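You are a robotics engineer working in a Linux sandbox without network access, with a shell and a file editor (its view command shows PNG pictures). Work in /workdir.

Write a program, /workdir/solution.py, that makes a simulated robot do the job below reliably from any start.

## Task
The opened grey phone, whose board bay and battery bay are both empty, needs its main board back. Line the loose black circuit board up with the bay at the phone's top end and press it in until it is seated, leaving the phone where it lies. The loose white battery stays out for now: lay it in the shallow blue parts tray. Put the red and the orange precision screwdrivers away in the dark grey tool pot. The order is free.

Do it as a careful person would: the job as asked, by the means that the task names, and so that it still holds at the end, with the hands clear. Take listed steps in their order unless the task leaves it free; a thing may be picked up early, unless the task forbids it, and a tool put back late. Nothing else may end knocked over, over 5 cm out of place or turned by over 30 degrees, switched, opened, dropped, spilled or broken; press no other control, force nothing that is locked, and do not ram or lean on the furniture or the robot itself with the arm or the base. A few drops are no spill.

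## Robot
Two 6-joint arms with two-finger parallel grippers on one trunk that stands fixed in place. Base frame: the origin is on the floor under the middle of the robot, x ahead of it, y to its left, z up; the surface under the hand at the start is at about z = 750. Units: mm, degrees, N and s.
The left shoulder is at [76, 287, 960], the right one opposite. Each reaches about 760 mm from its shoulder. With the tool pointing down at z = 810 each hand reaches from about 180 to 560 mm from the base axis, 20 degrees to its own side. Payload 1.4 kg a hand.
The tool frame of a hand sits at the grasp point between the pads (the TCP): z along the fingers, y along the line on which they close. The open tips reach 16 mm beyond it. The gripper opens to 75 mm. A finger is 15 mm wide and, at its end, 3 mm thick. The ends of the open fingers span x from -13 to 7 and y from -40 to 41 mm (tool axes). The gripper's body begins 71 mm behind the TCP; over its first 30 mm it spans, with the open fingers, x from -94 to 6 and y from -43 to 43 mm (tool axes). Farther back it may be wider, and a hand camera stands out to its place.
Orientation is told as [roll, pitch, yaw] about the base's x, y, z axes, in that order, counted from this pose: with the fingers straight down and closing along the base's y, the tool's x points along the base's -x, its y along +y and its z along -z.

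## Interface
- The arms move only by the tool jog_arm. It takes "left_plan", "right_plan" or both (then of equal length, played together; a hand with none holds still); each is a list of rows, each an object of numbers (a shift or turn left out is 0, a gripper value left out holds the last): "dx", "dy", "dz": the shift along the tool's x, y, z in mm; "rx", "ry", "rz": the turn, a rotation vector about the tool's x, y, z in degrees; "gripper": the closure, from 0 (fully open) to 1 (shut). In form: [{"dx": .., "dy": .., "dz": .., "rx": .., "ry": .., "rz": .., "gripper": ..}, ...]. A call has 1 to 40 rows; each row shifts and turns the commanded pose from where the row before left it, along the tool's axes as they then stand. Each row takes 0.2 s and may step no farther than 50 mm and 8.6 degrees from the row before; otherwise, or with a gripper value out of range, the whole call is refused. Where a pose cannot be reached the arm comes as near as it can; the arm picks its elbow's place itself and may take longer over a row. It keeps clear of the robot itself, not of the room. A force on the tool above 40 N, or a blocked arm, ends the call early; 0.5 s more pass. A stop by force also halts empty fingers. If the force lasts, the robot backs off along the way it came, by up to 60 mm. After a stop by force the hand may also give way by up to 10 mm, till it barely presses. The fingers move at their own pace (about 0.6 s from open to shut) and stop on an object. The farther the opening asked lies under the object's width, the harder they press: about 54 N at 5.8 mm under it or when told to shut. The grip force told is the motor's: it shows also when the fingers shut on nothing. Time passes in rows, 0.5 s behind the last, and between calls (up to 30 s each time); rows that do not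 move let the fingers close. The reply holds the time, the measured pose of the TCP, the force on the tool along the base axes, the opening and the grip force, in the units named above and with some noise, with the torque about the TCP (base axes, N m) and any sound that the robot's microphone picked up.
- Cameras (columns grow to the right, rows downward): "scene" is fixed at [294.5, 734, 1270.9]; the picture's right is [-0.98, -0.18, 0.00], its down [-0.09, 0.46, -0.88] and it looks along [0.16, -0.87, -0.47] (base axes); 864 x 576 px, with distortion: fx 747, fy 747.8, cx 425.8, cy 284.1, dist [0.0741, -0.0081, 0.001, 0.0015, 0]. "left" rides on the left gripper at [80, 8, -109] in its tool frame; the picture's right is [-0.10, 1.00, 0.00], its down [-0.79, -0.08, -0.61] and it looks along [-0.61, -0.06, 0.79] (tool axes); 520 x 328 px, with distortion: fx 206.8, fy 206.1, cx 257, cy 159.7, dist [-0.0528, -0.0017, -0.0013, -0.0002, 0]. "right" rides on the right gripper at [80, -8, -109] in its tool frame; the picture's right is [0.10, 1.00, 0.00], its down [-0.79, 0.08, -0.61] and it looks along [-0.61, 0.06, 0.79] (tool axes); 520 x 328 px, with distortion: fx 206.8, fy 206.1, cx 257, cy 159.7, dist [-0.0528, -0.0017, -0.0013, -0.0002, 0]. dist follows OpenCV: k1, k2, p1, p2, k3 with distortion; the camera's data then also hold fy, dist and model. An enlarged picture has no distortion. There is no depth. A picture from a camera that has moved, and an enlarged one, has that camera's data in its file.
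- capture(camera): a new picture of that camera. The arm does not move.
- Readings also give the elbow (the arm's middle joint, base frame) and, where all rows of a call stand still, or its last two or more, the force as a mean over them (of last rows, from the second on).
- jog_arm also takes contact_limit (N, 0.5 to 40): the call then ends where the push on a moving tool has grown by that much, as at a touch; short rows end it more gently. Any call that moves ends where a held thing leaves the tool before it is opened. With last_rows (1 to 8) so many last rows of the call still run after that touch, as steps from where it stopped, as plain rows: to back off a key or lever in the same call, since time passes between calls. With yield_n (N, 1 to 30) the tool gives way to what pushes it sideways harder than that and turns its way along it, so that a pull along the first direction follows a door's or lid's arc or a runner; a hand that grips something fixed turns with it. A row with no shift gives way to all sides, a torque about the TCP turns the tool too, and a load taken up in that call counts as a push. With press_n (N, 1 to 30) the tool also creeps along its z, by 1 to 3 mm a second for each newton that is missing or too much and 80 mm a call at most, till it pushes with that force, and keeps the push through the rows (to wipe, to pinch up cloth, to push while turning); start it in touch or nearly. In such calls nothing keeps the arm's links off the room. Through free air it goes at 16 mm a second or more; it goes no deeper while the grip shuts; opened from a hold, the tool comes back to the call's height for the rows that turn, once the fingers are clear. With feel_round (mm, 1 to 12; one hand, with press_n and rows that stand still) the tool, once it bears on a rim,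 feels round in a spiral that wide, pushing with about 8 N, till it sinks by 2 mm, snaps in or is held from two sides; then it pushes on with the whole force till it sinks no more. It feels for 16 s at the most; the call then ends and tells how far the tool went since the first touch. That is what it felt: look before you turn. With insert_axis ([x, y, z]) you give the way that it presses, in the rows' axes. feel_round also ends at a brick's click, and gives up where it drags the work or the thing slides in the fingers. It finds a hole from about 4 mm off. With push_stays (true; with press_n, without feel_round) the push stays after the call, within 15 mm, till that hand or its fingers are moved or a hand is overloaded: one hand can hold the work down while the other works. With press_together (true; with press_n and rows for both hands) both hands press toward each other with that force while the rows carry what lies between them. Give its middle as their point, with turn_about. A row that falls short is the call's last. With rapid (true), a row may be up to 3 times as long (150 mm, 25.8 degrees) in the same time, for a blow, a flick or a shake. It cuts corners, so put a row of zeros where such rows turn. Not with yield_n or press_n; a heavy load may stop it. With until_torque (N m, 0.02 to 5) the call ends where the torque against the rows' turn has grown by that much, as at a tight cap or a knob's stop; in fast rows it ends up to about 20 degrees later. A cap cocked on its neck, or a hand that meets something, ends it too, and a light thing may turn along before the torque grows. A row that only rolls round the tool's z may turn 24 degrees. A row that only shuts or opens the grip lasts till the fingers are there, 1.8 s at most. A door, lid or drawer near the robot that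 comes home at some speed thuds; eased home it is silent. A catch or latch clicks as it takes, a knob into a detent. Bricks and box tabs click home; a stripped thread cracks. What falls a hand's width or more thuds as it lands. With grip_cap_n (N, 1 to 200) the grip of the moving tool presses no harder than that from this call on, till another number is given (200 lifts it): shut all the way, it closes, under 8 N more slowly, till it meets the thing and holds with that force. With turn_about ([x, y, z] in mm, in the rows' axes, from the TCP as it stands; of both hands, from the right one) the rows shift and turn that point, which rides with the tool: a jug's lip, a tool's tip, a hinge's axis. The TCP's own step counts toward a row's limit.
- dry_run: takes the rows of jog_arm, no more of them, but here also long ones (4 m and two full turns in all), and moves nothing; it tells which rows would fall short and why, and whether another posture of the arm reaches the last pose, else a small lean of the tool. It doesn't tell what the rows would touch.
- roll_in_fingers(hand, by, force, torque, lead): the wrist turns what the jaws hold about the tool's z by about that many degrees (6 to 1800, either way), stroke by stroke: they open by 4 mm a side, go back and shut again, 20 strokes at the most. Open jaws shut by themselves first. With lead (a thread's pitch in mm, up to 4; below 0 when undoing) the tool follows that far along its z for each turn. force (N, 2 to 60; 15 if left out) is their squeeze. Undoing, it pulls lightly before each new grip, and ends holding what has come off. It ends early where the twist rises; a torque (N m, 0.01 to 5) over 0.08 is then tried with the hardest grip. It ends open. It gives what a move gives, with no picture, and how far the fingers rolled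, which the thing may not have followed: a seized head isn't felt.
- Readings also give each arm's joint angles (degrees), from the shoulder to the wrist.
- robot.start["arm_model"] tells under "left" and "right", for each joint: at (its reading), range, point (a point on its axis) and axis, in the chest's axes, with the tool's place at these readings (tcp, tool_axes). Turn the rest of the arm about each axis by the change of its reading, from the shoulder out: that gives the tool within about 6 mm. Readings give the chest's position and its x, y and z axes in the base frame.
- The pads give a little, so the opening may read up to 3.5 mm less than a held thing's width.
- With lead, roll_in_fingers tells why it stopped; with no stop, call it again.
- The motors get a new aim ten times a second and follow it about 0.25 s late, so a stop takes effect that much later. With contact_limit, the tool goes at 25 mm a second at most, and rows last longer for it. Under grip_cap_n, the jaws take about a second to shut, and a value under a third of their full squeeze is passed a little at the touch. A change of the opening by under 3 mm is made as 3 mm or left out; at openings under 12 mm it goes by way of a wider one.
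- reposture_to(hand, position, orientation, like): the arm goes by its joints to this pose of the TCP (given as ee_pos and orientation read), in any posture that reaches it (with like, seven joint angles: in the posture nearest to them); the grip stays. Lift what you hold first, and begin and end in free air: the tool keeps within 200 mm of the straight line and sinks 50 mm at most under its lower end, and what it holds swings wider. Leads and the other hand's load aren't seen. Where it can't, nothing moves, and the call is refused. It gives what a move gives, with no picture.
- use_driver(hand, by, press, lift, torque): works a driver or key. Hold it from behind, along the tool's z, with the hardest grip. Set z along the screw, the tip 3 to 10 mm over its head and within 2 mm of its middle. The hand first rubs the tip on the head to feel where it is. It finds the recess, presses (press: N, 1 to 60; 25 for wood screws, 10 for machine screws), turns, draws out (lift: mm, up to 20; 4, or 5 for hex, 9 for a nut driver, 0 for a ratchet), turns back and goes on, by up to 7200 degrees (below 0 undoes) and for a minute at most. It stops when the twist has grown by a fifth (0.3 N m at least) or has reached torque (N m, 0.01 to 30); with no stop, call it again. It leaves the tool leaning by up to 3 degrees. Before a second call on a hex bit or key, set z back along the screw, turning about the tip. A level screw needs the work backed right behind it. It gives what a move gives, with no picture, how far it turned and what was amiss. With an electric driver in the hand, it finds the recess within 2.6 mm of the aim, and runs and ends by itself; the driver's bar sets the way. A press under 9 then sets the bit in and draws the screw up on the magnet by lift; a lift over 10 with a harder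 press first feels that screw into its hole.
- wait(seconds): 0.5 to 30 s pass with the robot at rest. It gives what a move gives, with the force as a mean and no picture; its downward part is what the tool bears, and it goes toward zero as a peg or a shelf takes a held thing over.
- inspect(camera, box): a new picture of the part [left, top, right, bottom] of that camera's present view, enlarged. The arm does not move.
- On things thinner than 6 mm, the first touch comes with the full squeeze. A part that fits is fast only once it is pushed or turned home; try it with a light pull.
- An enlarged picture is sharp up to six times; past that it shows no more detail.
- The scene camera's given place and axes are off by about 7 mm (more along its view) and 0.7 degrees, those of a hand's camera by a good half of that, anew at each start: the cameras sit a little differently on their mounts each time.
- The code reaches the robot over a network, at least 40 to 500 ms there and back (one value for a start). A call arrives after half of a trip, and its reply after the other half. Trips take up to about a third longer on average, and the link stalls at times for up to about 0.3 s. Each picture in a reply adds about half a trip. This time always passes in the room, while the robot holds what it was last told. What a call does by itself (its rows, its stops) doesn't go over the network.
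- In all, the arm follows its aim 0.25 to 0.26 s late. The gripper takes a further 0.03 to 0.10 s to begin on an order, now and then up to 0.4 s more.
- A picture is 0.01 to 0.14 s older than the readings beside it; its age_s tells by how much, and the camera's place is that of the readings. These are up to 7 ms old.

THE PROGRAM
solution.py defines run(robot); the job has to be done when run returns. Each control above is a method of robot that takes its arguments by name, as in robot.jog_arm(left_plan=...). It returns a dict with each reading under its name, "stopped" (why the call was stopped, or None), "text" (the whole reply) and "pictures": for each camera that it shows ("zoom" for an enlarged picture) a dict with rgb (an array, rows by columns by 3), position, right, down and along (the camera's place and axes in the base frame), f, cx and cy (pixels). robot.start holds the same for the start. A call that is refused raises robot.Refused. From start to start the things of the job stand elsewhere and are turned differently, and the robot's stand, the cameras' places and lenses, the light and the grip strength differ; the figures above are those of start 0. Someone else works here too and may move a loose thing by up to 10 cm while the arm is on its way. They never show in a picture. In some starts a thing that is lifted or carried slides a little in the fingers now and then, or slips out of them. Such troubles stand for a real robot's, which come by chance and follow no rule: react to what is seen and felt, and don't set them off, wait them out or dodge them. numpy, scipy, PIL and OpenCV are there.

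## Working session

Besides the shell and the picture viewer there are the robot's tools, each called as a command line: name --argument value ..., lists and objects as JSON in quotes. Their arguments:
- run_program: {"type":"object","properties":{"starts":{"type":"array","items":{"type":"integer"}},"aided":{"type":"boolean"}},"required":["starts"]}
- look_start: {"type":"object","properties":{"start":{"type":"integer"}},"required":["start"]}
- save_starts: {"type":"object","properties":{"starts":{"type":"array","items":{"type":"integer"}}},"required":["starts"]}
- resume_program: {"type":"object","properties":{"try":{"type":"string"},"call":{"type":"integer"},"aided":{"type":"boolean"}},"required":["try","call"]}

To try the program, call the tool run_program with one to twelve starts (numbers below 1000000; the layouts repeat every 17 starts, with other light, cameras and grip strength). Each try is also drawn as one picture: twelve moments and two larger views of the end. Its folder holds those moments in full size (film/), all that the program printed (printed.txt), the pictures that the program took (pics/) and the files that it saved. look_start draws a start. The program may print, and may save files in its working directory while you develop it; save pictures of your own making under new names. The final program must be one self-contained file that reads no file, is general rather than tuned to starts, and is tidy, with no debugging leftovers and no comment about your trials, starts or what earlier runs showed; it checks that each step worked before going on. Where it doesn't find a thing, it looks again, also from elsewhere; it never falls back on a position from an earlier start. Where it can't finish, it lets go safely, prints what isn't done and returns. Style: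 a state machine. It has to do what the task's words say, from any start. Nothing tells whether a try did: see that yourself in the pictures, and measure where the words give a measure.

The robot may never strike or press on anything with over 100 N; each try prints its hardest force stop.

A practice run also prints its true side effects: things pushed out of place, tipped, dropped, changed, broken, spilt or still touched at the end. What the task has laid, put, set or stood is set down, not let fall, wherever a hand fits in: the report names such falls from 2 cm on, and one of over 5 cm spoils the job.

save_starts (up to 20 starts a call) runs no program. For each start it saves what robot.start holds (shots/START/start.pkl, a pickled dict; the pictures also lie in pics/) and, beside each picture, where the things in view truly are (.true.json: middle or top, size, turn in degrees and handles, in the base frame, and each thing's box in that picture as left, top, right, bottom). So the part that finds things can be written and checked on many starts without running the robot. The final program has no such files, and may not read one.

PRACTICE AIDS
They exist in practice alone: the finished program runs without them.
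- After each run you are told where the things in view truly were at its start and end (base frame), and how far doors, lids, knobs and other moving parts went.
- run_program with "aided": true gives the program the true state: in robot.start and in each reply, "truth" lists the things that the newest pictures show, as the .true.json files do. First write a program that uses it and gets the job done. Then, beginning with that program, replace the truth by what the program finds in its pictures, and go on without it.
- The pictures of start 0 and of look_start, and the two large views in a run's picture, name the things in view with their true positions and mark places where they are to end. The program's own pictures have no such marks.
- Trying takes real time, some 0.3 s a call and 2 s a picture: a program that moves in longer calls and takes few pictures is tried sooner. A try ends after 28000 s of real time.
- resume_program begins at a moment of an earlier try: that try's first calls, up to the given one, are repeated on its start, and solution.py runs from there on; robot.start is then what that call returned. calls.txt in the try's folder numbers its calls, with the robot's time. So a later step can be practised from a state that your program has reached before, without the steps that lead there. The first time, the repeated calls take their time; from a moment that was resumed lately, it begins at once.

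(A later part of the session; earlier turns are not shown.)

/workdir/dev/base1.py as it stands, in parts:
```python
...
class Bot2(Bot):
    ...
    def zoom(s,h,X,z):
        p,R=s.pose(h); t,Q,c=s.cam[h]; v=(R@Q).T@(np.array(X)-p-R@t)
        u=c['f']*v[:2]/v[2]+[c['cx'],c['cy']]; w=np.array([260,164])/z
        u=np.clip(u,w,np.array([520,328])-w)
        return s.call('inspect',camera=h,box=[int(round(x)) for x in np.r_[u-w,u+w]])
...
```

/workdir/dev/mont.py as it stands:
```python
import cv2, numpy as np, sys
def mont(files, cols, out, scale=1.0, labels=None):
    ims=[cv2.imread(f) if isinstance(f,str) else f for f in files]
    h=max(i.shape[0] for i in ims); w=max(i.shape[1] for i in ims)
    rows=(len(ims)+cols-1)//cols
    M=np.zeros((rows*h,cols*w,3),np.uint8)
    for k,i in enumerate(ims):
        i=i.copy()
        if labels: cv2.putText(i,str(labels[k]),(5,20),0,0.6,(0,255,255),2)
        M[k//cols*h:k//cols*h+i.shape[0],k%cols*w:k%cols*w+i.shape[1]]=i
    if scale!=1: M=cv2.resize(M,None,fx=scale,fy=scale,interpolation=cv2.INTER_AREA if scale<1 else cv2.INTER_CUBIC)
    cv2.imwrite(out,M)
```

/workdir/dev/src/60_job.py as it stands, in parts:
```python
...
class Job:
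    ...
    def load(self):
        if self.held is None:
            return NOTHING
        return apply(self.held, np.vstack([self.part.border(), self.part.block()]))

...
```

```bash
cd /workdir; cp solution.py dev/final_v5.py; cp -r dev/src dev/src_v5; md5sum solution.py dev/final_v5.py
```

```text
f26253e3a4235e341a37fcbd5422559f  solution.py
f26253e3a4235e341a37fcbd5422559f  dev/final_v5.py
```

run_program --starts '[424,425,426,427,428,429,430,431,432,433,434,435]'

```text
start 424: the program ran to its end; ended at 311 s after 239 calls; force stops 0; side effects: none; picture: runs/050_start424/film.png
truly, at the start (base frame, mm): red precision screwdriver middle [349.0, 256.0, 754.0], turned -90.0 degrees; grey tool pot middle [530.0, 299.0, 790.0], turned -48.0 degrees; orange precision screwdriver middle [464.0, -20.0, 755.0], turned -8.0 degrees; white phone battery middle [480.0, -99.0, 752.0], turned 0.0 degrees; blue parts tray top [313.0, -138.0, 752.0], turned 41.0 degrees; opened grey phone middle [282.0, 20.0, 753.0], turned -90.0 degrees; short side strap middle [572.0, -309.0, 757.0]; black head mount plate middle [574.0, -344.0, 758.0], turned -86.0 degrees; blue parts tray middle [313.0, -138.0, 758.0], turned 44.0 degrees; black head strap middle [618.0, -346.0, 759.0]; loudspeaker module middle [218.0, 0.0, 754.0], turned -90.0 degrees; black main board middle [469.0, 160.0, 752.0], turned -90.0 degrees; light blue taped cable middle [586.0, -503.0, 713.0]; green main board middle [666.0, -150.0, 755.0], turned 112.0 degrees; purple back cover middle [715.0, -264.0, 758.0], turned 89.0 degrees; dark blue phone middle [714.0, -255.0, 754.0], turned 90.0 degrees
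truly, at the end (base frame, mm): red precision screwdriver middle [533.0, 294.0, 796.0], turned -176.0 degrees; grey tool pot middle [531.0, 299.0, 790.0], turned -48.0 degrees; orange precision screwdriver middle [538.0, 302.0, 798.0], turned 116.0 degrees; white phone battery middle [311.0, -136.0, 756.0], turned -45.0 degrees; blue parts tray top [313.0, -138.0, 752.0], turned 41.0 degrees; opened grey phone middle [283.0, 20.0, 753.0], turned -90.0 degrees; blue bottle cap middle [588.0, 429.0, 1061.0], turned -50.0 degrees; large water bottle middle [588.0, 429.0, 907.0], turned -50.0 degrees
truly, parts that move: clear swing hood turns from 0 (shut) to 72 (open) degrees: -0 at the start, -0 to -0 on the way, -0 at the end; black phone power key slides from 0 (shut) to 1 (open) mm: -0 at the start, -0 to -0 on the way, -0 at the end; blue phone power key slides from 0 (shut) to 1 (open) mm: -0 at the start, -0 to -0 on the way, -0 at the end
the main board has snapped into its bay
the red screwdriver stands in the pot
the orange screwdriver stands in the pot
the battery lies flat in the tray
all is done

start 425: the program ran to its end; ended at 322 s after 212 calls; force stops 0; side effects: none; picture: runs/050_start425/film.png
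truly, at the start (base frame, mm): red precision screwdriver middle [349.0, 206.0, 754.0], turned -90.0 degrees; grey tool pot middle [549.0, 218.0, 790.0], turned 36.0 degrees; orange precision screwdriver middle [464.0, -71.0, 755.0], turned -8.0 degrees; white phone battery middle [480.0, -149.0, 752.0], turned 0.0 degrees; blue parts tray top [320.0, -285.0, 752.0], turned -15.0 degrees; opened grey phone middle [282.0, -30.0, 753.0], turned -90.0 degrees; loudspeaker module middle [218.0, -50.0, 754.0], turned -90.0 degrees; blue parts tray middle [320.0, -285.0, 758.0], turned -11.0 degrees; black main board middle [469.0, 110.0, 752.0], turned -90.0 degrees; blue bottle cap middle [588.0, 379.0, 1061.0], turned -50.0 degrees; large water bottle middle [588.0, 379.0, 907.0], turned -50.0 degrees; short side strap middle [572.0, -359.0, 757.0]; used tissue wad middle [646.0, -101.0, 753.0]
truly, at the end (base frame, mm): red precision screwdriver middle [556.0, 219.0, 796.0], turned 96.0 degrees; grey tool pot middle [553.0, 218.0, 790.0], turned 35.0 degrees; orange precision screwdriver middle [550.0, 223.0, 798.0], turned -39.0 degrees; white phone battery middle [322.0, -288.0, 756.0], turned -102.0 degrees; blue parts tray top [320.0, -285.0, 752.0], turned -15.0 degrees; opened grey phone middle [282.0, -30.0, 753.0], turned -90.0 degrees; blue parts tray middle [320.0, -285.0, 758.0], turned -11.0 degrees; blue bottle cap middle [588.0, 379.0, 1061.0], turned -50.0 degrees; large water bottle middle [588.0, 379.0, 907.0], turned -50.0 degrees; black head mount plate middle [574.0, -395.0, 758.0], turned -86.0 degrees
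truly, parts that move: clear swing hood turns from 0 (shut) to 72 (open) degrees: -0 at the start, -0 to -0 on the way, -0 at the end; watch bracelet end turns from 0 (shut) to 100 (open) degrees: -0 at the start, -0 to -0 on the way, -0 at the end
the main board has snapped into its bay
the red screwdriver stands in the pot
the orange screwdriver stands in the pot
the battery lies flat in the tray
all is done

start 426: the program ran to its end; ended at 329 s after 252 calls; force stops 0; side effects: none; picture: runs/050_start426/film.png
truly, at the start (base frame, mm): red precision screwdriver middle [349.0, 256.0, 754.0], turned -90.0 degrees; grey tool pot middle [625.0, 311.0, 790.0], turned -116.0 degrees; orange precision screwdriver middle [464.0, -21.0, 755.0], turned -8.0 degrees; white phone battery middle [480.0, -99.0, 752.0], turned 0.0 degrees; blue parts tray top [396.0, -222.0, 752.0], turned 72.0 degrees; opened grey phone middle [282.0, 20.0, 753.0], turned -90.0 degrees; loudspeaker module middle [218.0, 0.0, 754.0], turned -90.0 degrees; blue parts tray middle [396.0, -222.0, 758.0], turned 76.0 degrees; black main board middle [469.0, 160.0, 752.0], turned -90.0 degrees; blue bottle cap middle [588.0, 429.0, 1061.0], turned -50.0 degrees; large water bottle middle [588.0, 429.0, 907.0], turned -50.0 degrees
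truly, at the end (base frame, mm): red precision screwdriver middle [630.0, 310.0, 796.0], turned 154.0 degrees; grey tool pot middle [626.0, 312.0, 790.0], turned -116.0 degrees; orange precision screwdriver middle [628.0, 321.0, 798.0], turned 158.0 degrees; white phone battery middle [394.0, -223.0, 756.0], turned -14.0 degrees; blue parts tray top [396.0, -222.0, 752.0], turned 72.0 degrees; opened grey phone middle [282.0, 20.0, 753.0], turned -90.0 degrees; blue bottle cap middle [588.0, 429.0, 1061.0], turned -50.0 degrees; large water bottle middle [588.0, 429.0, 907.0], turned -50.0 degrees; blue parts tray middle [396.0, -222.0, 758.0], turned 76.0 degrees
truly, parts that move: clear swing hood turns from 0 (shut) to 72 (open) degrees: -0 at the start, -0 to -0 on the way, -0 at the end; watch bracelet end turns from 0 (shut) to 100 (open) degrees: -0 at the start, -0 to -0 on the way, -0 at the end
the main board has snapped into its bay
the red screwdriver stands in the pot
the orange screwdriver stands in the pot
the battery lies flat in the tray
all is done

start 427: the program ran to its end; ended at 420 s after 237 calls; force stops 0; side effects: none; picture: runs/050_start427/film.png
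truly, at the start (base frame, mm): red precision screwdriver middle [399.0, 256.0, 754.0], turned -90.0 degrees; grey tool pot middle [604.0, 237.0, 790.0], turned 45.0 degrees; orange precision screwdriver middle [514.0, -21.0, 755.0], turned -8.0 degrees; white phone battery middle [530.0, -99.0, 752.0], turned 0.0 degrees; blue parts tray top [423.0, -151.0, 752.0], turned 99.0 degrees; opened grey phone middle [332.0, 20.0, 753.0], turned -90.0 degrees; loudspeaker module middle [268.0, 0.0, 754.0], turned -90.0 degrees; blue parts tray middle [423.0, -151.0, 758.0], turned 103.0 degrees; black main board middle [519.0, 160.0, 752.0], turned -90.0 degrees; blue bottle cap middle [638.0, 429.0, 1061.0], turned -50.0 degrees
truly, at the end (base frame, mm): red precision screwdriver middle [608.0, 246.0, 796.0], turned -149.0 degrees; grey tool pot middle [605.0, 237.0, 790.0], turned 45.0 degrees; orange precision screwdriver middle [604.0, 230.0, 796.0], turned 126.0 degrees; white phone battery middle [423.0, -148.0, 756.0], turned -167.0 degrees; blue parts tray top [423.0, -151.0, 752.0], turned 99.0 degrees; opened grey phone middle [332.0, 20.0, 753.0], turned -90.0 degrees; blue bottle cap middle [638.0, 429.0, 1061.0], turned -50.0 degrees; large water bottle middle [638.0, 429.0, 907.0], turned -50.0 degrees
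truly, parts that move: clear swing hood turns from 0 (shut) to 72 (open) degrees: -0 at the start, -0 to -0 on the way, -0 at the end; grey phone power key slides from 0 (shut) to 1 (open) mm: -0 at the start, -0 to -0 on the way, -0 at the end
the main board has snapped into its bay
the red screwdriver stands in the pot
the orange screwdriver stands in the pot
the battery lies flat in the tray
all is done

start 428: the program ran to its end; ended at 261 s after 197 calls; force stops 0; side effects: none; picture: runs/050_start428/film.png
truly, at the start (base frame, mm): red precision screwdriver middle [299.0, 306.0, 754.0], turned -90.0 degrees; grey tool pot middle [485.0, 334.0, 790.0], turned 55.0 degrees; orange precision screwdriver middle [414.0, 30.0, 755.0], turned -8.0 degrees; white phone battery middle [430.0, -49.0, 752.0], turned 0.0 degrees; blue parts tray top [399.0, -137.0, 752.0], turned -4.0 degrees; opened grey phone middle [232.0, 70.0, 753.0], turned -90.0 degrees; black head mount plate middle [524.0, -294.0, 758.0], turned -86.0 degrees; short side strap middle [522.0, -259.0, 757.0]; blue parts tray middle [399.0, -137.0, 758.0], turned 0.0 degrees; black head strap middle [568.0, -296.0, 759.0]; light blue taped cable middle [536.0, -453.0, 713.0]; black main board middle [419.0, 210.0, 752.0], turned -90.0 degrees; purple back cover middle [665.0, -214.0, 758.0], turned 89.0 degrees; dark blue phone middle [664.0, -205.0, 754.0], turned 90.0 degrees; green main board middle [616.0, -100.0, 755.0], turned 112.0 degrees; blue bottle cap middle [538.0, 479.0, 1061.0], turned -50.0 degrees
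truly, at the end (base frame, mm): red precision screwdriver middle [489.0, 330.0, 796.0], turned -55.0 degrees; grey tool pot middle [486.0, 334.0, 790.0], turned 55.0 degrees; orange precision screwdriver middle [490.0, 340.0, 800.0], turned 18.0 degrees; white phone battery middle [400.0, -140.0, 756.0], turned -89.0 degrees; blue parts tray top [399.0, -138.0, 752.0], turned -3.0 degrees; blue bottle cap middle [538.0, 479.0, 1061.0], turned -50.0 degrees; large water bottle middle [538.0, 479.0, 907.0], turned -50.0 degrees; light blue taped cable middle [536.0, -453.0, 713.0]
truly, parts that move: black phone power key slides from 0 (shut) to 1 (open) mm: -0 at the start, -0 to -0 on the way, -0 at the end; clear swing hood turns from 0 (shut) to 72 (open) degrees: -0 at the start, -0 to -0 on the way, -0 at the end; watch bracelet end turns from 0 (shut) to 100 (open) degrees: -0 at the start, -0 to -0 on the way, -0 at the end
the main board has snapped into its bay
the red screwdriver stands in the pot
the orange screwdriver stands in the pot
the battery lies flat in the tray
all is done

start 429: the program ran to its end; ended at 495 s after 390 calls; force stops 0; side effects: none; picture: runs/050_start429/film.png
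truly, at the start (base frame, mm): red precision screwdriver middle [499.0, 256.0, 754.0], turned -90.0 degrees; grey tool pot middle [734.0, 286.0, 790.0], turned 53.0 degrees; orange precision screwdriver middle [614.0, -21.0, 755.0], turned -8.0 degrees; white phone battery middle [630.0, -99.0, 752.0], turned 0.0 degrees; blue parts tray top [533.0, -227.0, 752.0], turned -140.0 degrees; opened grey phone middle [432.0, 20.0, 753.0], turned -90.0 degrees; loudspeaker module middle [368.0, 0.0, 754.0], turned -90.0 degrees; blue parts tray middle [533.0, -227.0, 758.0], turned -137.0 degrees
truly, at the end (base frame, mm): red precision screwdriver middle [738.0, 283.0, 796.0], turned -178.0 degrees; grey tool pot middle [735.0, 287.0, 790.0], turned 53.0 degrees; orange precision screwdriver middle [743.0, 290.0, 798.0], turned -172.0 degrees; white phone battery middle [530.0, -228.0, 756.0], turned 133.0 degrees; blue parts tray top [533.0, -227.0, 752.0], turned -140.0 degrees; opened grey phone middle [432.0, 20.0, 753.0], turned -90.0 degrees
truly, parts that move: clear swing hood turns from 0 (shut) to 72 (open) degrees: -0 at the start, -0 to -0 on the way, -0 at the end; watch bracelet end turns from 0 (shut) to 100 (open) degrees: -0 at the start, -0 to -0 on the way, -0 at the end
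the main board has snapped into its bay
the red screwdriver stands in the pot
the orange screwdriver stands in the pot
take: stopped in row 6 (right hand): the held thing left the tool; the commanded pose is now the measured one
the battery lies flat in the tray
all is done

start 430: the program ran to its end; ended at 301 s after 225 calls; force stops 0; side effects: none; picture: runs/050_start430/film.png
truly, at the start (base frame, mm): red precision screwdriver middle [299.0, 256.0, 754.0], turned -90.0 degrees; grey tool pot middle [480.0, 243.0, 790.0], turned -172.0 degrees; orange precision screwdriver middle [414.0, -20.0, 755.0], turned -8.0 degrees; white phone battery middle [430.0, -99.0, 752.0], turned 0.0 degrees; blue parts tray top [324.0, -246.0, 752.0], turned -146.0 degrees; opened grey phone middle [232.0, 20.0, 753.0], turned -90.0 degrees; loudspeaker module middle [168.0, 0.0, 754.0], turned -90.0 degrees; black main board middle [419.0, 160.0, 752.0], turned -90.0 degrees; blue parts tray middle [324.0, -246.0, 758.0], turned -142.0 degrees; blue bottle cap middle [538.0, 429.0, 1061.0], turned -50.0 degrees; large water bottle middle [538.0, 429.0, 907.0], turned -50.0 degrees; used tissue wad middle [596.0, -51.0, 753.0]; short side strap middle [522.0, -309.0, 757.0]; green main board middle [616.0, -150.0, 755.0], turned 112.0 degrees
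truly, at the end (base frame, mm): red precision screwdriver middle [482.0, 238.0, 796.0], turned 53.0 degrees; grey tool pot middle [481.0, 243.0, 790.0], turned -172.0 degrees; orange precision screwdriver middle [482.0, 248.0, 796.0], turned -55.0 degrees; white phone battery middle [324.0, -248.0, 756.0], turned -52.0 degrees; blue parts tray top [324.0, -246.0, 752.0], turned -146.0 degrees; opened grey phone middle [232.0, 20.0, 753.0], turned -90.0 degrees; blue bottle cap middle [538.0, 429.0, 1061.0], turned -50.0 degrees; large water bottle middle [538.0, 429.0, 907.0], turned -50.0 degrees; blue parts tray middle [324.0, -246.0, 758.0], turned -142.0 degrees; black head mount plate middle [524.0, -344.0, 758.0], turned -86.0 degrees; light blue taped cable middle [536.0, -503.0, 713.0]; short side strap middle [522.0, -309.0, 757.0]
truly, parts that move: black phone power key slides from 0 (shut) to 1 (open) mm: -0 at the start, -0 to -0 on the way, -0 at the end; clear swing hood turns from 0 (shut) to 72 (open) degrees: -0 at the start, -0 to -0 on the way, -0 at the end; blue phone power key slides from 0 (shut) to 1 (open) mm: -0 at the start, -0 to -0 on the way, -0 at the end; grey phone power key slides from 0 (shut) to 1 (open) mm: -0 at the start, -0 to -0 on the way, -0 at the end; watch bracelet end turns from 0 (shut) to 100 (open) degrees: -0 at the start, -0 to -0 on the way, -0 at the end
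the main board has snapped into its bay
the red screwdriver stands in the pot
the orange screwdriver stands in the pot
the battery lies flat in the tray
all is done

start 431: the program ran to its end; ended at 305 s after 218 calls; force stops 0; side effects: none; picture: runs/050_start431/film.png
truly, at the start (base frame, mm): red precision screwdriver middle [399.0, 206.0, 754.0], turned -90.0 degrees; grey tool pot middle [588.0, 258.0, 790.0], turned 66.0 degrees; orange precision screwdriver middle [514.0, -71.0, 755.0], turned -8.0 degrees; white phone battery middle [530.0, -149.0, 752.0], turned 0.0 degrees; blue parts tray top [329.0, -238.0, 752.0], turned -178.0 degrees; opened grey phone middle [332.0, -30.0, 753.0], turned -90.0 degrees; blue parts tray middle [329.0, -238.0, 758.0], turned -175.0 degrees; loudspeaker module middle [268.0, -50.0, 754.0], turned -90.0 degrees; black main board middle [519.0, 110.0, 752.0], turned -90.0 degrees; blue bottle cap middle [638.0, 379.0, 1061.0], turned -50.0 degrees; large water bottle middle [638.0, 379.0, 907.0], turned -50.0 degrees
truly, at the end (base frame, mm): red precision screwdriver middle [592.0, 257.0, 796.0], turned 49.0 degrees; grey tool pot middle [589.0, 258.0, 790.0], turned 66.0 degrees; orange precision screwdriver middle [587.0, 266.0, 796.0], turned -34.0 degrees; white phone battery middle [326.0, -242.0, 756.0], turned -84.0 degrees; blue parts tray top [329.0, -238.0, 752.0], turned -178.0 degrees; opened grey phone middle [332.0, -30.0, 753.0], turned -90.0 degrees; blue parts tray middle [329.0, -238.0, 758.0], turned -175.0 degrees; blue bottle cap middle [638.0, 379.0, 1061.0], turned -50.0 degrees
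truly, parts that move: clear swing hood turns from 0 (shut) to 72 (open) degrees: -0 at the start, -0 to -0 on the way, -0 at the end; watch bracelet end turns from 0 (shut) to 100 (open) degrees: -0 at the start, -0 to -0 on the way, -0 at the end; grey phone power key slides from 0 (shut) to 1 (open) mm: -0 at the start, -0 to -0 on the way, -0 at the end
the main board has snapped into its bay
the red screwdriver stands in the pot
the orange screwdriver stands in the pot
the battery lies flat in the tray
all is done

start 432: the program ran to its end; ended at 364 s after 223 calls; force stops 0; side effects: none; picture: runs/050_start432/film.png
truly, at the start (base frame, mm): red precision screwdriver middle [299.0, 306.0, 754.0], turned -90.0 degrees; grey tool pot middle [486.0, 320.0, 790.0], turned 8.0 degrees; orange precision screwdriver middle [414.0, 30.0, 755.0], turned -8.0 degrees; white phone battery middle [430.0, -49.0, 752.0], turned 0.0 degrees; blue parts tray top [258.0, -124.0, 752.0], turned 156.0 degrees; opened grey phone middle [232.0, 70.0, 753.0], turned -90.0 degrees; black head mount plate middle [524.0, -294.0, 758.0], turned -86.0 degrees; short side strap middle [522.0, -259.0, 757.0]; black head strap middle [568.0, -296.0, 759.0]; blue parts tray middle [258.0, -124.0, 758.0], turned 159.0 degrees; light blue taped cable middle [536.0, -453.0, 713.0]; black main board middle [419.0, 210.0, 752.0], turned -90.0 degrees; purple back cover middle [665.0, -214.0, 758.0], turned 89.0 degrees; dark blue phone middle [664.0, -205.0, 754.0], turned 90.0 degrees; green main board middle [616.0, -100.0, 755.0], turned 112.0 degrees; blue bottle cap middle [538.0, 479.0, 1061.0], turned -50.0 degrees
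truly, at the end (base frame, mm): red precision screwdriver middle [490.0, 319.0, 796.0], turned -85.0 degrees; grey tool pot middle [487.0, 320.0, 790.0], turned 8.0 degrees; orange precision screwdriver middle [487.0, 331.0, 796.0], turned -9.0 degrees; white phone battery middle [259.0, -124.0, 756.0], turned -110.0 degrees; blue parts tray top [258.0, -123.0, 752.0], turned 156.0 degrees; opened grey phone middle [232.0, 70.0, 753.0], turned -90.0 degrees; blue bottle cap middle [538.0, 479.0, 1061.0], turned -50.0 degrees; large water bottle middle [538.0, 479.0, 907.0], turned -50.0 degrees; light blue taped cable middle [536.0, -453.0, 713.0]
truly, parts that move: clear swing hood turns from 0 (shut) to 72 (open) degrees: -0 at the start, -0 to -0 on the way, -0 at the end; black phone power key slides from 0 (shut) to 1 (open) mm: -0 at the start, -0 to -0 on the way, -0 at the end; blue phone power key slides from 0 (shut) to 1 (open) mm: -0 at the start, -0 to -0 on the way, -0 at the end
the main board has snapped into its bay
the red screwdriver stands in the pot
the orange screwdriver stands in the pot
the battery lies flat in the tray
all is done

start 433: the program ran to its end; ended at 394 s after 291 calls; force stops 0; side effects: none; picture: runs/050_start433/film.png
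truly, at the start (base frame, mm): red precision screwdriver middle [349.0, 156.0, 754.0], turned -90.0 degrees; grey tool pot middle [602.0, 167.0, 790.0], turned 59.0 degrees; orange precision screwdriver middle [464.0, -121.0, 755.0], turned -8.0 degrees; white phone battery middle [480.0, -199.0, 752.0], turned 0.0 degrees; blue parts tray top [299.0, -297.0, 752.0], turned -63.0 degrees; opened grey phone middle [282.0, -80.0, 753.0], turned -90.0 degrees; loudspeaker module middle [218.0, -100.0, 754.0], turned -90.0 degrees; blue parts tray middle [299.0, -297.0, 758.0], turned -60.0 degrees; black main board middle [469.0, 60.0, 752.0], turned -90.0 degrees; blue bottle cap middle [588.0, 329.0, 1061.0], turned -50.0 degrees; large water bottle middle [588.0, 329.0, 907.0], turned -50.0 degrees; used tissue wad middle [646.0, -151.0, 753.0]
truly, at the end (base frame, mm): red precision screwdriver middle [605.0, 169.0, 796.0], turned -10.0 degrees; grey tool pot middle [603.0, 167.0, 790.0], turned 59.0 degrees; white phone battery middle [298.0, -299.0, 756.0], turned -151.0 degrees; blue parts tray top [298.0, -298.0, 752.0], turned -64.0 degrees; opened grey phone middle [282.0, -80.0, 753.0], turned -90.0 degrees; blue parts tray middle [298.0, -298.0, 758.0], turned -60.0 degrees; blue bottle cap middle [588.0, 329.0, 1061.0], turned -50.0 degrees; large water bottle middle [588.0, 329.0, 907.0], turned -50.0 degrees; black head mount plate middle [574.0, -445.0, 758.0], turned -86.0 degrees
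truly, parts that move: clear swing hood turns from 0 (shut) to 72 (open) degrees: -0 at the start, -0 to -0 on the way, -0 at the end; watch bracelet end turns from 0 (shut) to 100 (open) degrees: -0 at the start, -0 to -0 on the way, -0 at the end
the main board has snapped into its bay
the red screwdriver stands in the pot
the orange screwdriver stands in the pot
lay_in_tray: the tray is not where it was
the battery lies flat in the tray
all is done

start 434: the program ran to its end; ended at 341 s after 238 calls; force stops 0; side effects: none; picture: runs/050_start434/film.png
truly, at the start (base frame, mm): red precision screwdriver middle [299.0, 156.0, 754.0], turned -90.0 degrees; grey tool pot middle [502.0, 164.0, 790.0], turned 51.0 degrees; orange precision screwdriver middle [414.0, -120.0, 755.0], turned -8.0 degrees; white phone battery middle [430.0, -199.0, 752.0], turned 0.0 degrees; blue parts tray top [386.0, -320.0, 752.0], turned -26.0 degrees; opened grey phone middle [232.0, -80.0, 753.0], turned -90.0 degrees; blue bottle cap middle [538.0, 329.0, 1061.0], turned -50.0 degrees; loudspeaker module middle [168.0, -100.0, 754.0], turned -90.0 degrees; large water bottle middle [538.0, 329.0, 907.0], turned -50.0 degrees; blue parts tray middle [386.0, -320.0, 758.0], turned -22.0 degrees; black main board middle [419.0, 60.0, 752.0], turned -90.0 degrees; used tissue wad middle [596.0, -151.0, 753.0]; short side strap middle [522.0, -409.0, 757.0]; green main board middle [616.0, -250.0, 755.0], turned 112.0 degrees; black head mount plate middle [524.0, -444.0, 758.0], turned -86.0 degrees
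truly, at the end (base frame, mm): red precision screwdriver middle [506.0, 167.0, 796.0], turned 151.0 degrees; grey tool pot middle [503.0, 165.0, 790.0], turned 50.0 degrees; orange precision screwdriver middle [498.0, 164.0, 798.0], turned 56.0 degrees; white phone battery middle [387.0, -324.0, 756.0], turned -113.0 degrees; blue parts tray top [386.0, -320.0, 752.0], turned -26.0 degrees; opened grey phone middle [232.0, -80.0, 753.0], turned -90.0 degrees; blue parts tray middle [386.0, -320.0, 758.0], turned -23.0 degrees; blue bottle cap middle [538.0, 329.0, 1061.0], turned -50.0 degrees; large water bottle middle [538.0, 329.0, 907.0], turned -50.0 degrees; black head mount plate middle [524.0, -444.0, 758.0], turned -86.0 degrees; short side strap middle [522.0, -409.0, 757.0]; warmer switch middle [487.0, 764.0, 783.0], slid to -0.0 (shut 0.0, open 16.0); black head strap middle [568.0, -446.0, 759.0]
truly, parts that move: warmer switch slides from 0 (shut) to 16 (open) mm: -0 at the start, -0 to -0 on the way, -0 at the end; watch bracelet end turns from 0 (shut) to 100 (open) degrees: -0 at the start, -0 to -0 on the way, -0 at the end; clear swing hood turns from 0 (shut) to 72 (open) degrees: -0 at the start, -0 to -0 on the way, -0 at the end; grey phone power key slides from 0 (shut) to 1 (open) mm: -0 at the start, -0 to -0 on the way, -0 at the end
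the main board has snapped into its bay
the red screwdriver stands in the pot
the orange screwdriver stands in the pot
the battery lies flat in the tray
all is done

start 435: the program ran to its end; ended at 390 s after 239 calls; force stops 0; side effects: none; picture: runs/050_start435/film.png
truly, at the start (base frame, mm): red precision screwdriver middle [449.0, 206.0, 754.0], turned -90.0 degrees; grey tool pot middle [733.0, 230.0, 790.0], turned -115.0 degrees; orange precision screwdriver middle [564.0, -71.0, 755.0], turned -8.0 degrees; white phone battery middle [580.0, -149.0, 752.0], turned 0.0 degrees; blue parts tray top [392.0, -188.0, 752.0], turned -85.0 degrees; opened grey phone middle [382.0, -30.0, 753.0], turned -90.0 degrees; loudspeaker module middle [318.0, -50.0, 754.0], turned -90.0 degrees; blue parts tray middle [392.0, -188.0, 758.0], turned -82.0 degrees; black main board middle [569.0, 110.0, 752.0], turned -90.0 degrees
truly, at the end (base frame, mm): red precision screwdriver middle [735.0, 233.0, 796.0], turned -46.0 degrees; grey tool pot middle [734.0, 230.0, 790.0], turned -115.0 degrees; orange precision screwdriver middle [730.0, 239.0, 796.0], turned -105.0 degrees; white phone battery middle [388.0, -191.0, 756.0], turned -171.0 degrees; blue parts tray top [389.0, -189.0, 752.0], turned -85.0 degrees; opened grey phone middle [382.0, -30.0, 753.0], turned -90.0 degrees
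truly, parts that move: grey phone power key slides from 0 (shut) to 1 (open) mm: -0 at the start, -0 to -0 on the way, -0 at the end; clear swing hood turns from 0 (shut) to 72 (open) degrees: -0 at the start, -0 to -0 on the way, -0 at the end; watch bracelet end turns from 0 (shut) to 100 (open) degrees: -0 at the start, -0 to -0 on the way, -0 at the end
the main board has snapped into its bay
the red screwdriver stands in the pot
the orange screwdriver stands in the pot
the battery lies flat in the tray
all is done
```

View /workdir/runs/050_start433/film.png

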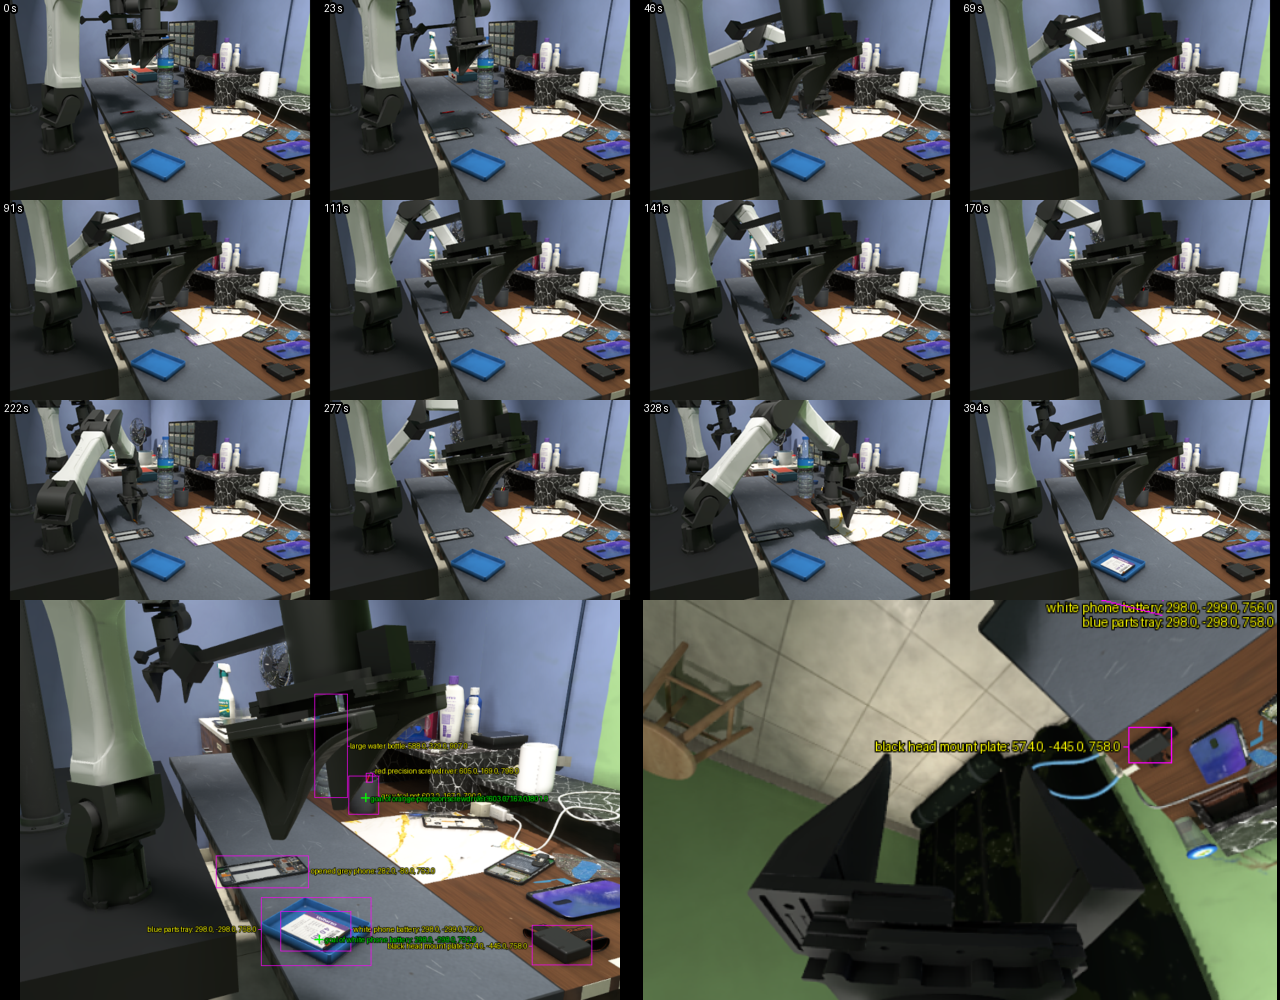

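```bash
cd /workdir; ls runs/050_start433 runs/050_start433/film; ls runs/050_start433/pics | wc -l; head -c 1500 runs/050_start433/calls.txt; echo; grep -c snap runs/050_start4*/calls.txt; cat dev/pv.py
```

```text
runs/050_start433:
calls.txt
film
film.png
pics
printed.txt
solution.py

runs/050_start433/film:
00_0s.png
01_23s.png
02_46s.png
03_69s.png
04_91s.png
05_111s.png
06_141s.png
07_170s.png
08_222s.png
09_277s.png
10_328s.png
11_394s.png
238
1 4.0 s jog_arm
2 5.9 s jog_arm
3 6.0 s inspect
4 6.2 s capture
5 7.2 s inspect
6 9.0 s inspect
7 10.4 s inspect
8 11.0 s inspect
9 11.7 s inspect
10 12.2 s inspect
11 12.3 s inspect
12 12.6 s inspect
13 13.3 s inspect
14 17.7 s jog_arm
15 21.9 s jog_arm
16 22.0 s inspect
17 22.2 s inspect
18 22.5 s inspect
19 23.2 s inspect
20 24.3 s inspect
21 28.7 s jog_arm
22 32.1 s jog_arm
23 32.2 s inspect
24 32.4 s capture
25 33.2 s inspect
26 40.8 s jog_arm
27 40.9 s inspect
28 42.0 s jog_arm
29 42.1 s inspect
30 44.4 s jog_arm
31 44.5 s inspect
32 46.0 s jog_arm
33 46.9 s jog_arm
34 47.7 s jog_arm
35 48.5 s jog_arm
36 50.1 s jog_arm
37 50.9 s jog_arm
38 52.5 s jog_arm
39 54.3 s jog_arm
40 54.4 s inspect
41 54.7 s inspect
42 57.6 s jog_arm
43 57.6 s inspect
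44 57.9 s inspect
45 60.2 s jog_arm
46 60.3 s inspect
47 62.3 s jog_arm
48 63.1 s jog_arm
49 63.9 s jog_arm
50 64.7 s jog_arm
51 65.7 s jog_arm
52 66.5 s jog_arm
53 67.3 s jog_arm
54 67.4 s inspect
55 69.1 s jog_arm
56 70.7 s jog_arm
57 71.5 s reposture_to
58 72.5 s jog_arm
59 72.6 s inspect
60 74.5 s jog_arm
61 75.9 s jog_arm
62 76.7 s jog_arm
63 77.5 s jog_arm
64 79.1 s jog_arm
65 79.9 s jog_arm
66 80.9 s jog_arm
67 81.9 s jog_arm
68 82.9 s jog_arm
69 83.9 s jog_arm
70 84.9 s jog_arm
71 85.9 s jog_arm
72 87.2 s jog_arm
73 88.8 s jog_arm
74 90.2 s jog_arm
75 90.3 s inspect
76 90.9 s inspect
77 95.0 s jog_arm
78 95.2 s inspect
79 95.4 s inspect
80 97.4 s inspect
81 100.8 s jog_arm
82 100.8 s inspect
83 102.0 s jog_arm
84 102.1 s in
runs/050_start424/calls.txt:0
runs/050_start425/calls.txt:0
runs/050_start426/calls.txt:0
runs/050_start427/calls.txt:0
runs/050_start428/calls.txt:0
runs/050_start429/calls.txt:0
runs/050_start430/calls.txt:0
runs/050_start431/calls.txt:0
runs/050_start432/calls.txt:0
runs/050_start433/calls.txt:0
runs/050_start434/calls.txt:0
runs/050_start435/calls.txt:0
import sys,glob,cv2; sys.path.insert(0,'/workdir/dev')
from mont import mont
# usage: pv.py run first last cols scale : hand-camera pictures of an unlogged run
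import json,os
fs=[f for f in sorted(glob.glob(f'/workdir/runs/{sys.argv[1]}*/pics/*.png'),key=lambda f:int(os.path.basename(f).split('_')[0])) if int(sys.argv[2])<=int(os.path.basename(f).split('_')[0])<=int(sys.argv[3])]
fs=[f for f in fs if cv2.imread(f).shape[1]<600]
mont([cv2.imread(f) for f in fs],int(sys.argv[4]),sys.argv[6] if len(sys.argv)>6 else '/workdir/view/a.png',float(sys.argv[5]),[os.path.basename(f)[:-4] for f in fs])
print(len(fs))
```

```bash
cd /workdir; ls runs/050_start433/pics | tail -8; cat runs/050_start433/pics/$(ls runs/050_start433/pics | grep json | tail -1); echo; cat dev/mont.py; cat runs/050_start433/printed.txt
```

```text
315_zoom.json
315_zoom.png
316_zoom.json
316_zoom.png
328_zoom.json
328_zoom.png
329_zoom.json
329_zoom.png
{"position": [253.2, -234.9, 925.1], "right": [0.8306, 0.5557, 0.0365], "down": [0.4273, -0.678, 0.5982], "along": [0.3572, -0.4812, -0.8006], "f": 385.7, "cx": 295.3, "cy": 293.6, "age_s": 0.032}
import cv2, numpy as np, sys
def mont(files, cols, out, scale=1.0, labels=None):
    ims=[cv2.imread(f) if isinstance(f,str) else f for f in files]
    h=max(i.shape[0] for i in ims); w=max(i.shape[1] for i in ims)
    rows=(len(ims)+cols-1)//cols
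    M=np.zeros((rows*h,cols*w,3),np.uint8)
    for k,i in enumerate(ims):
        i=i.copy()
        if labels: cv2.putText(i,str(labels[k]),(5,20),0,0.6,(0,255,255),2)
        M[k//cols*h:k//cols*h+i.shape[0],k%cols*w:k%cols*w+i.shape[1]]=i
    if scale!=1: M=cv2.resize(M,None,fx=scale,fy=scale,interpolation=cv2.INTER_AREA if scale<1 else cv2.INTER_CUBIC)
    cv2.imwrite(out,M)
the main board has snapped into its bay
the red screwdriver stands in the pot
the orange screwdriver stands in the pot
lay_in_tray: the tray is not where it was
the battery lies flat in the tray
all is done
```

```bash
cd /workdir; cat > dev/ends.py <<'E'
# usage: ends.py RUN what start:x,y ...  -> last close hand-camera picture centred on that place
import sys,glob,json,os,cv2,numpy as np
sys.path.insert(0,'/workdir/dev'); from mont import mont
run,z,fmin=sys.argv[1],float(sys.argv[2]),float(sys.argv[3])
ims,labs=[],[]
for a in sys.argv[4:]:
    s,xy=a.split(':'); p=np.array([*map(float,xy.split(',')),z])
    best=None
    for f in sorted(glob.glob(f'/workdir/runs/{run}_start{s}/pics/*zoom.json'),key=lambda f:int(os.path.basename(f).split('_')[0])):
        d=json.load(open(f)); v=p-d['position']
        if np.linalg.norm(v)>430 or d['f']<fmin: continue
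        im=cv2.imread(f[:-4]+'png')
        if im.shape[1]>600: continue
        zz=v@d['along']; u=d['cx']+d['f']*(v@d['right'])/zz; w=d['cy']+d['f']*(v@d['down'])/zz
        if zz>0 and abs(u-im.shape[1]/2)<130 and abs(w-im.shape[0]/2)<100: best=(im,os.path.basename(f)[:-10])
    ims.append(best[0]); labs.append(f'{s} #{best[1]}')
mont(ims,4,'/workdir/view/a.png',0.75,labs)
E
python3 dev/ends.py 050 830 350 424:531,299 425:553,218 426:626,312 427:605,237 428:486,334 429:735,287 430:481,243 431:589,258 432:487,320 433:603,167 434:503,165 435:734,230; cp view/a.png view/pots.png
python3 dev/ends.py 050 755 350 424:333,20 425:332,-30 426:332,20 427:382,20 428:282,70 429:482,20 430:282,20 431:382,-30 432:282,70 433:332,-80 434:282,-80 435:432,-30; cp view/a.png view/bays.png
```

```text
(no output)
```

View /workdir/view/pots.png

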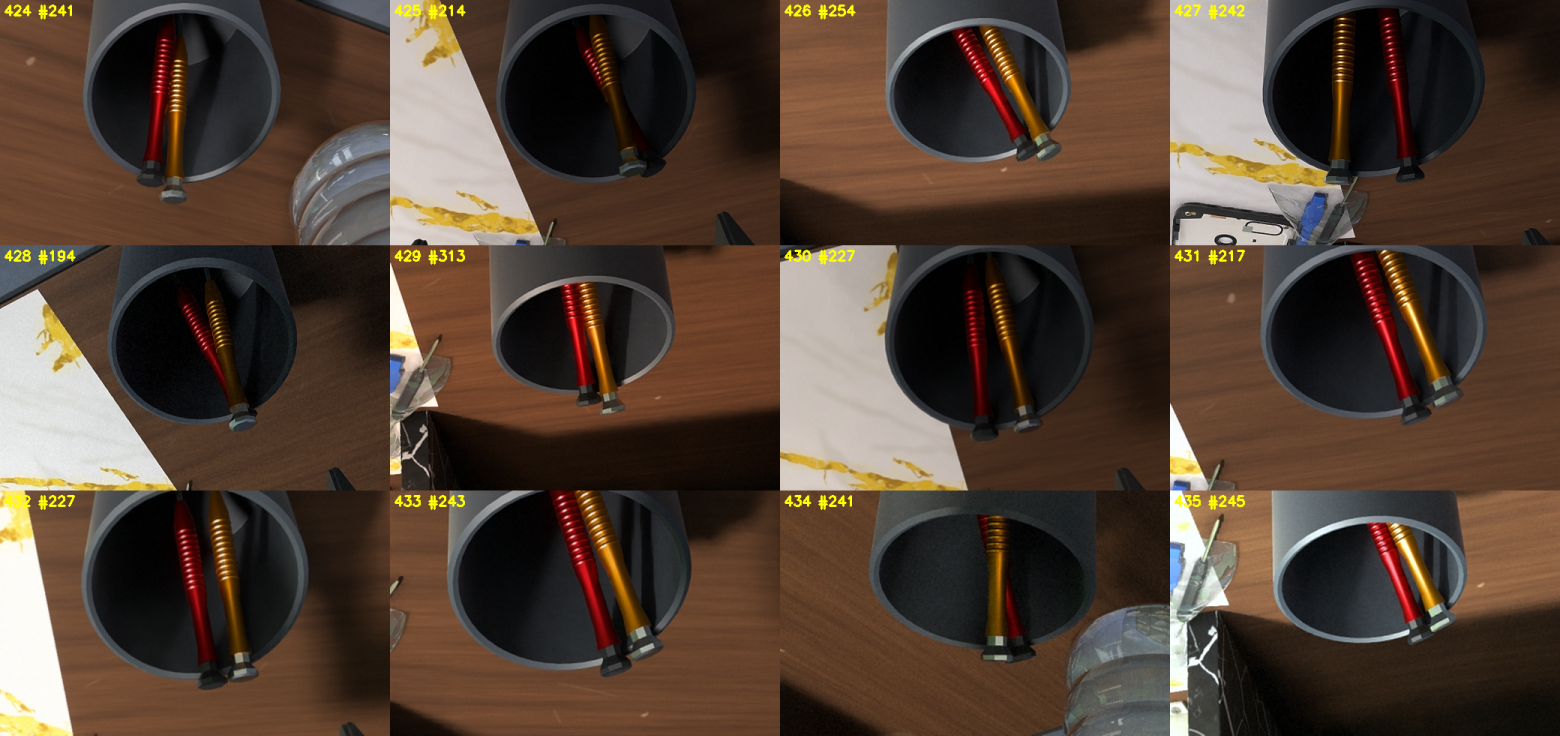

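View /workdir/view/bays.png

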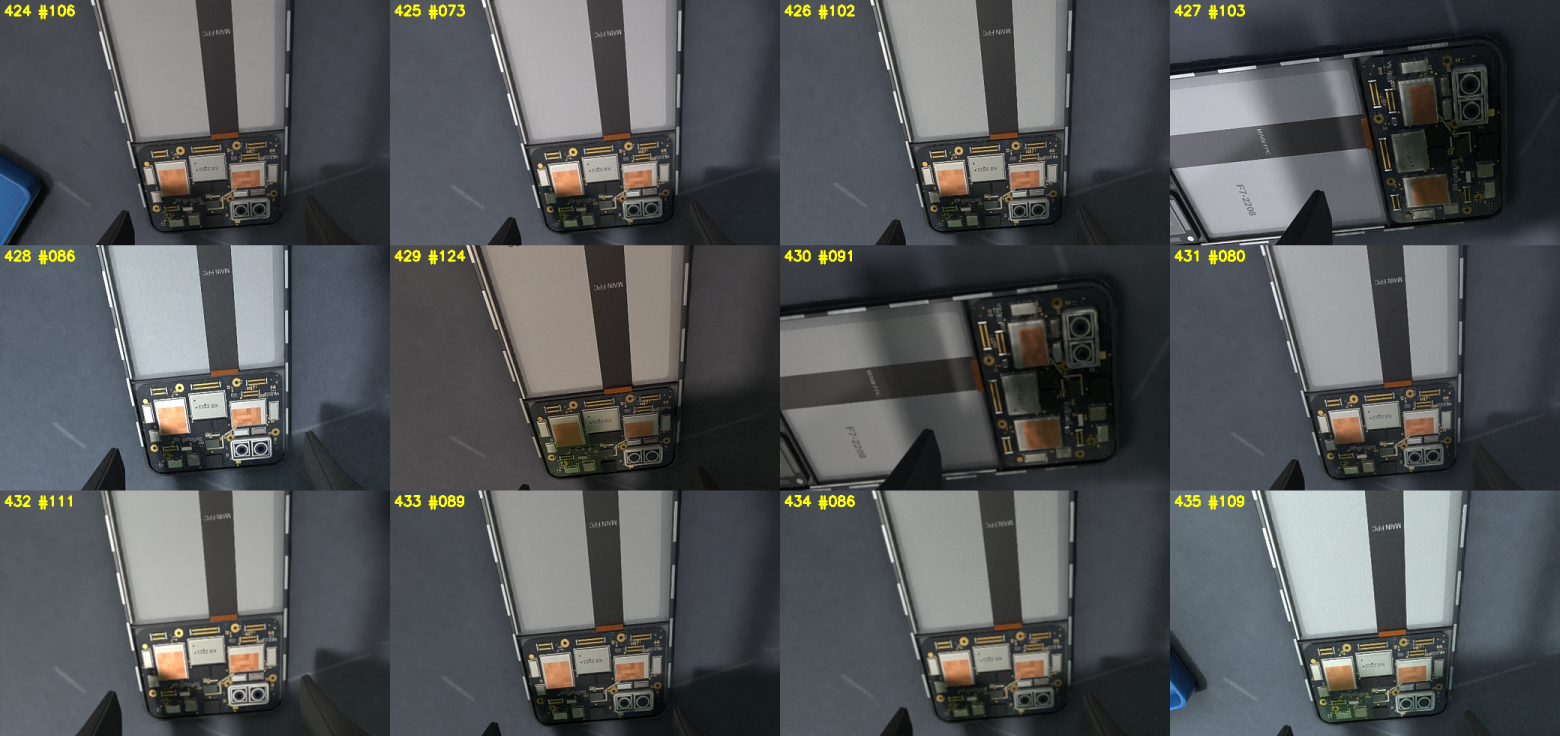

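```bash
cd /workdir; python3 dev/pv.py 050_start433 262 300 5 0.6; cmp solution.py dev/final_v5.py && echo same
```

```text
8
same
```

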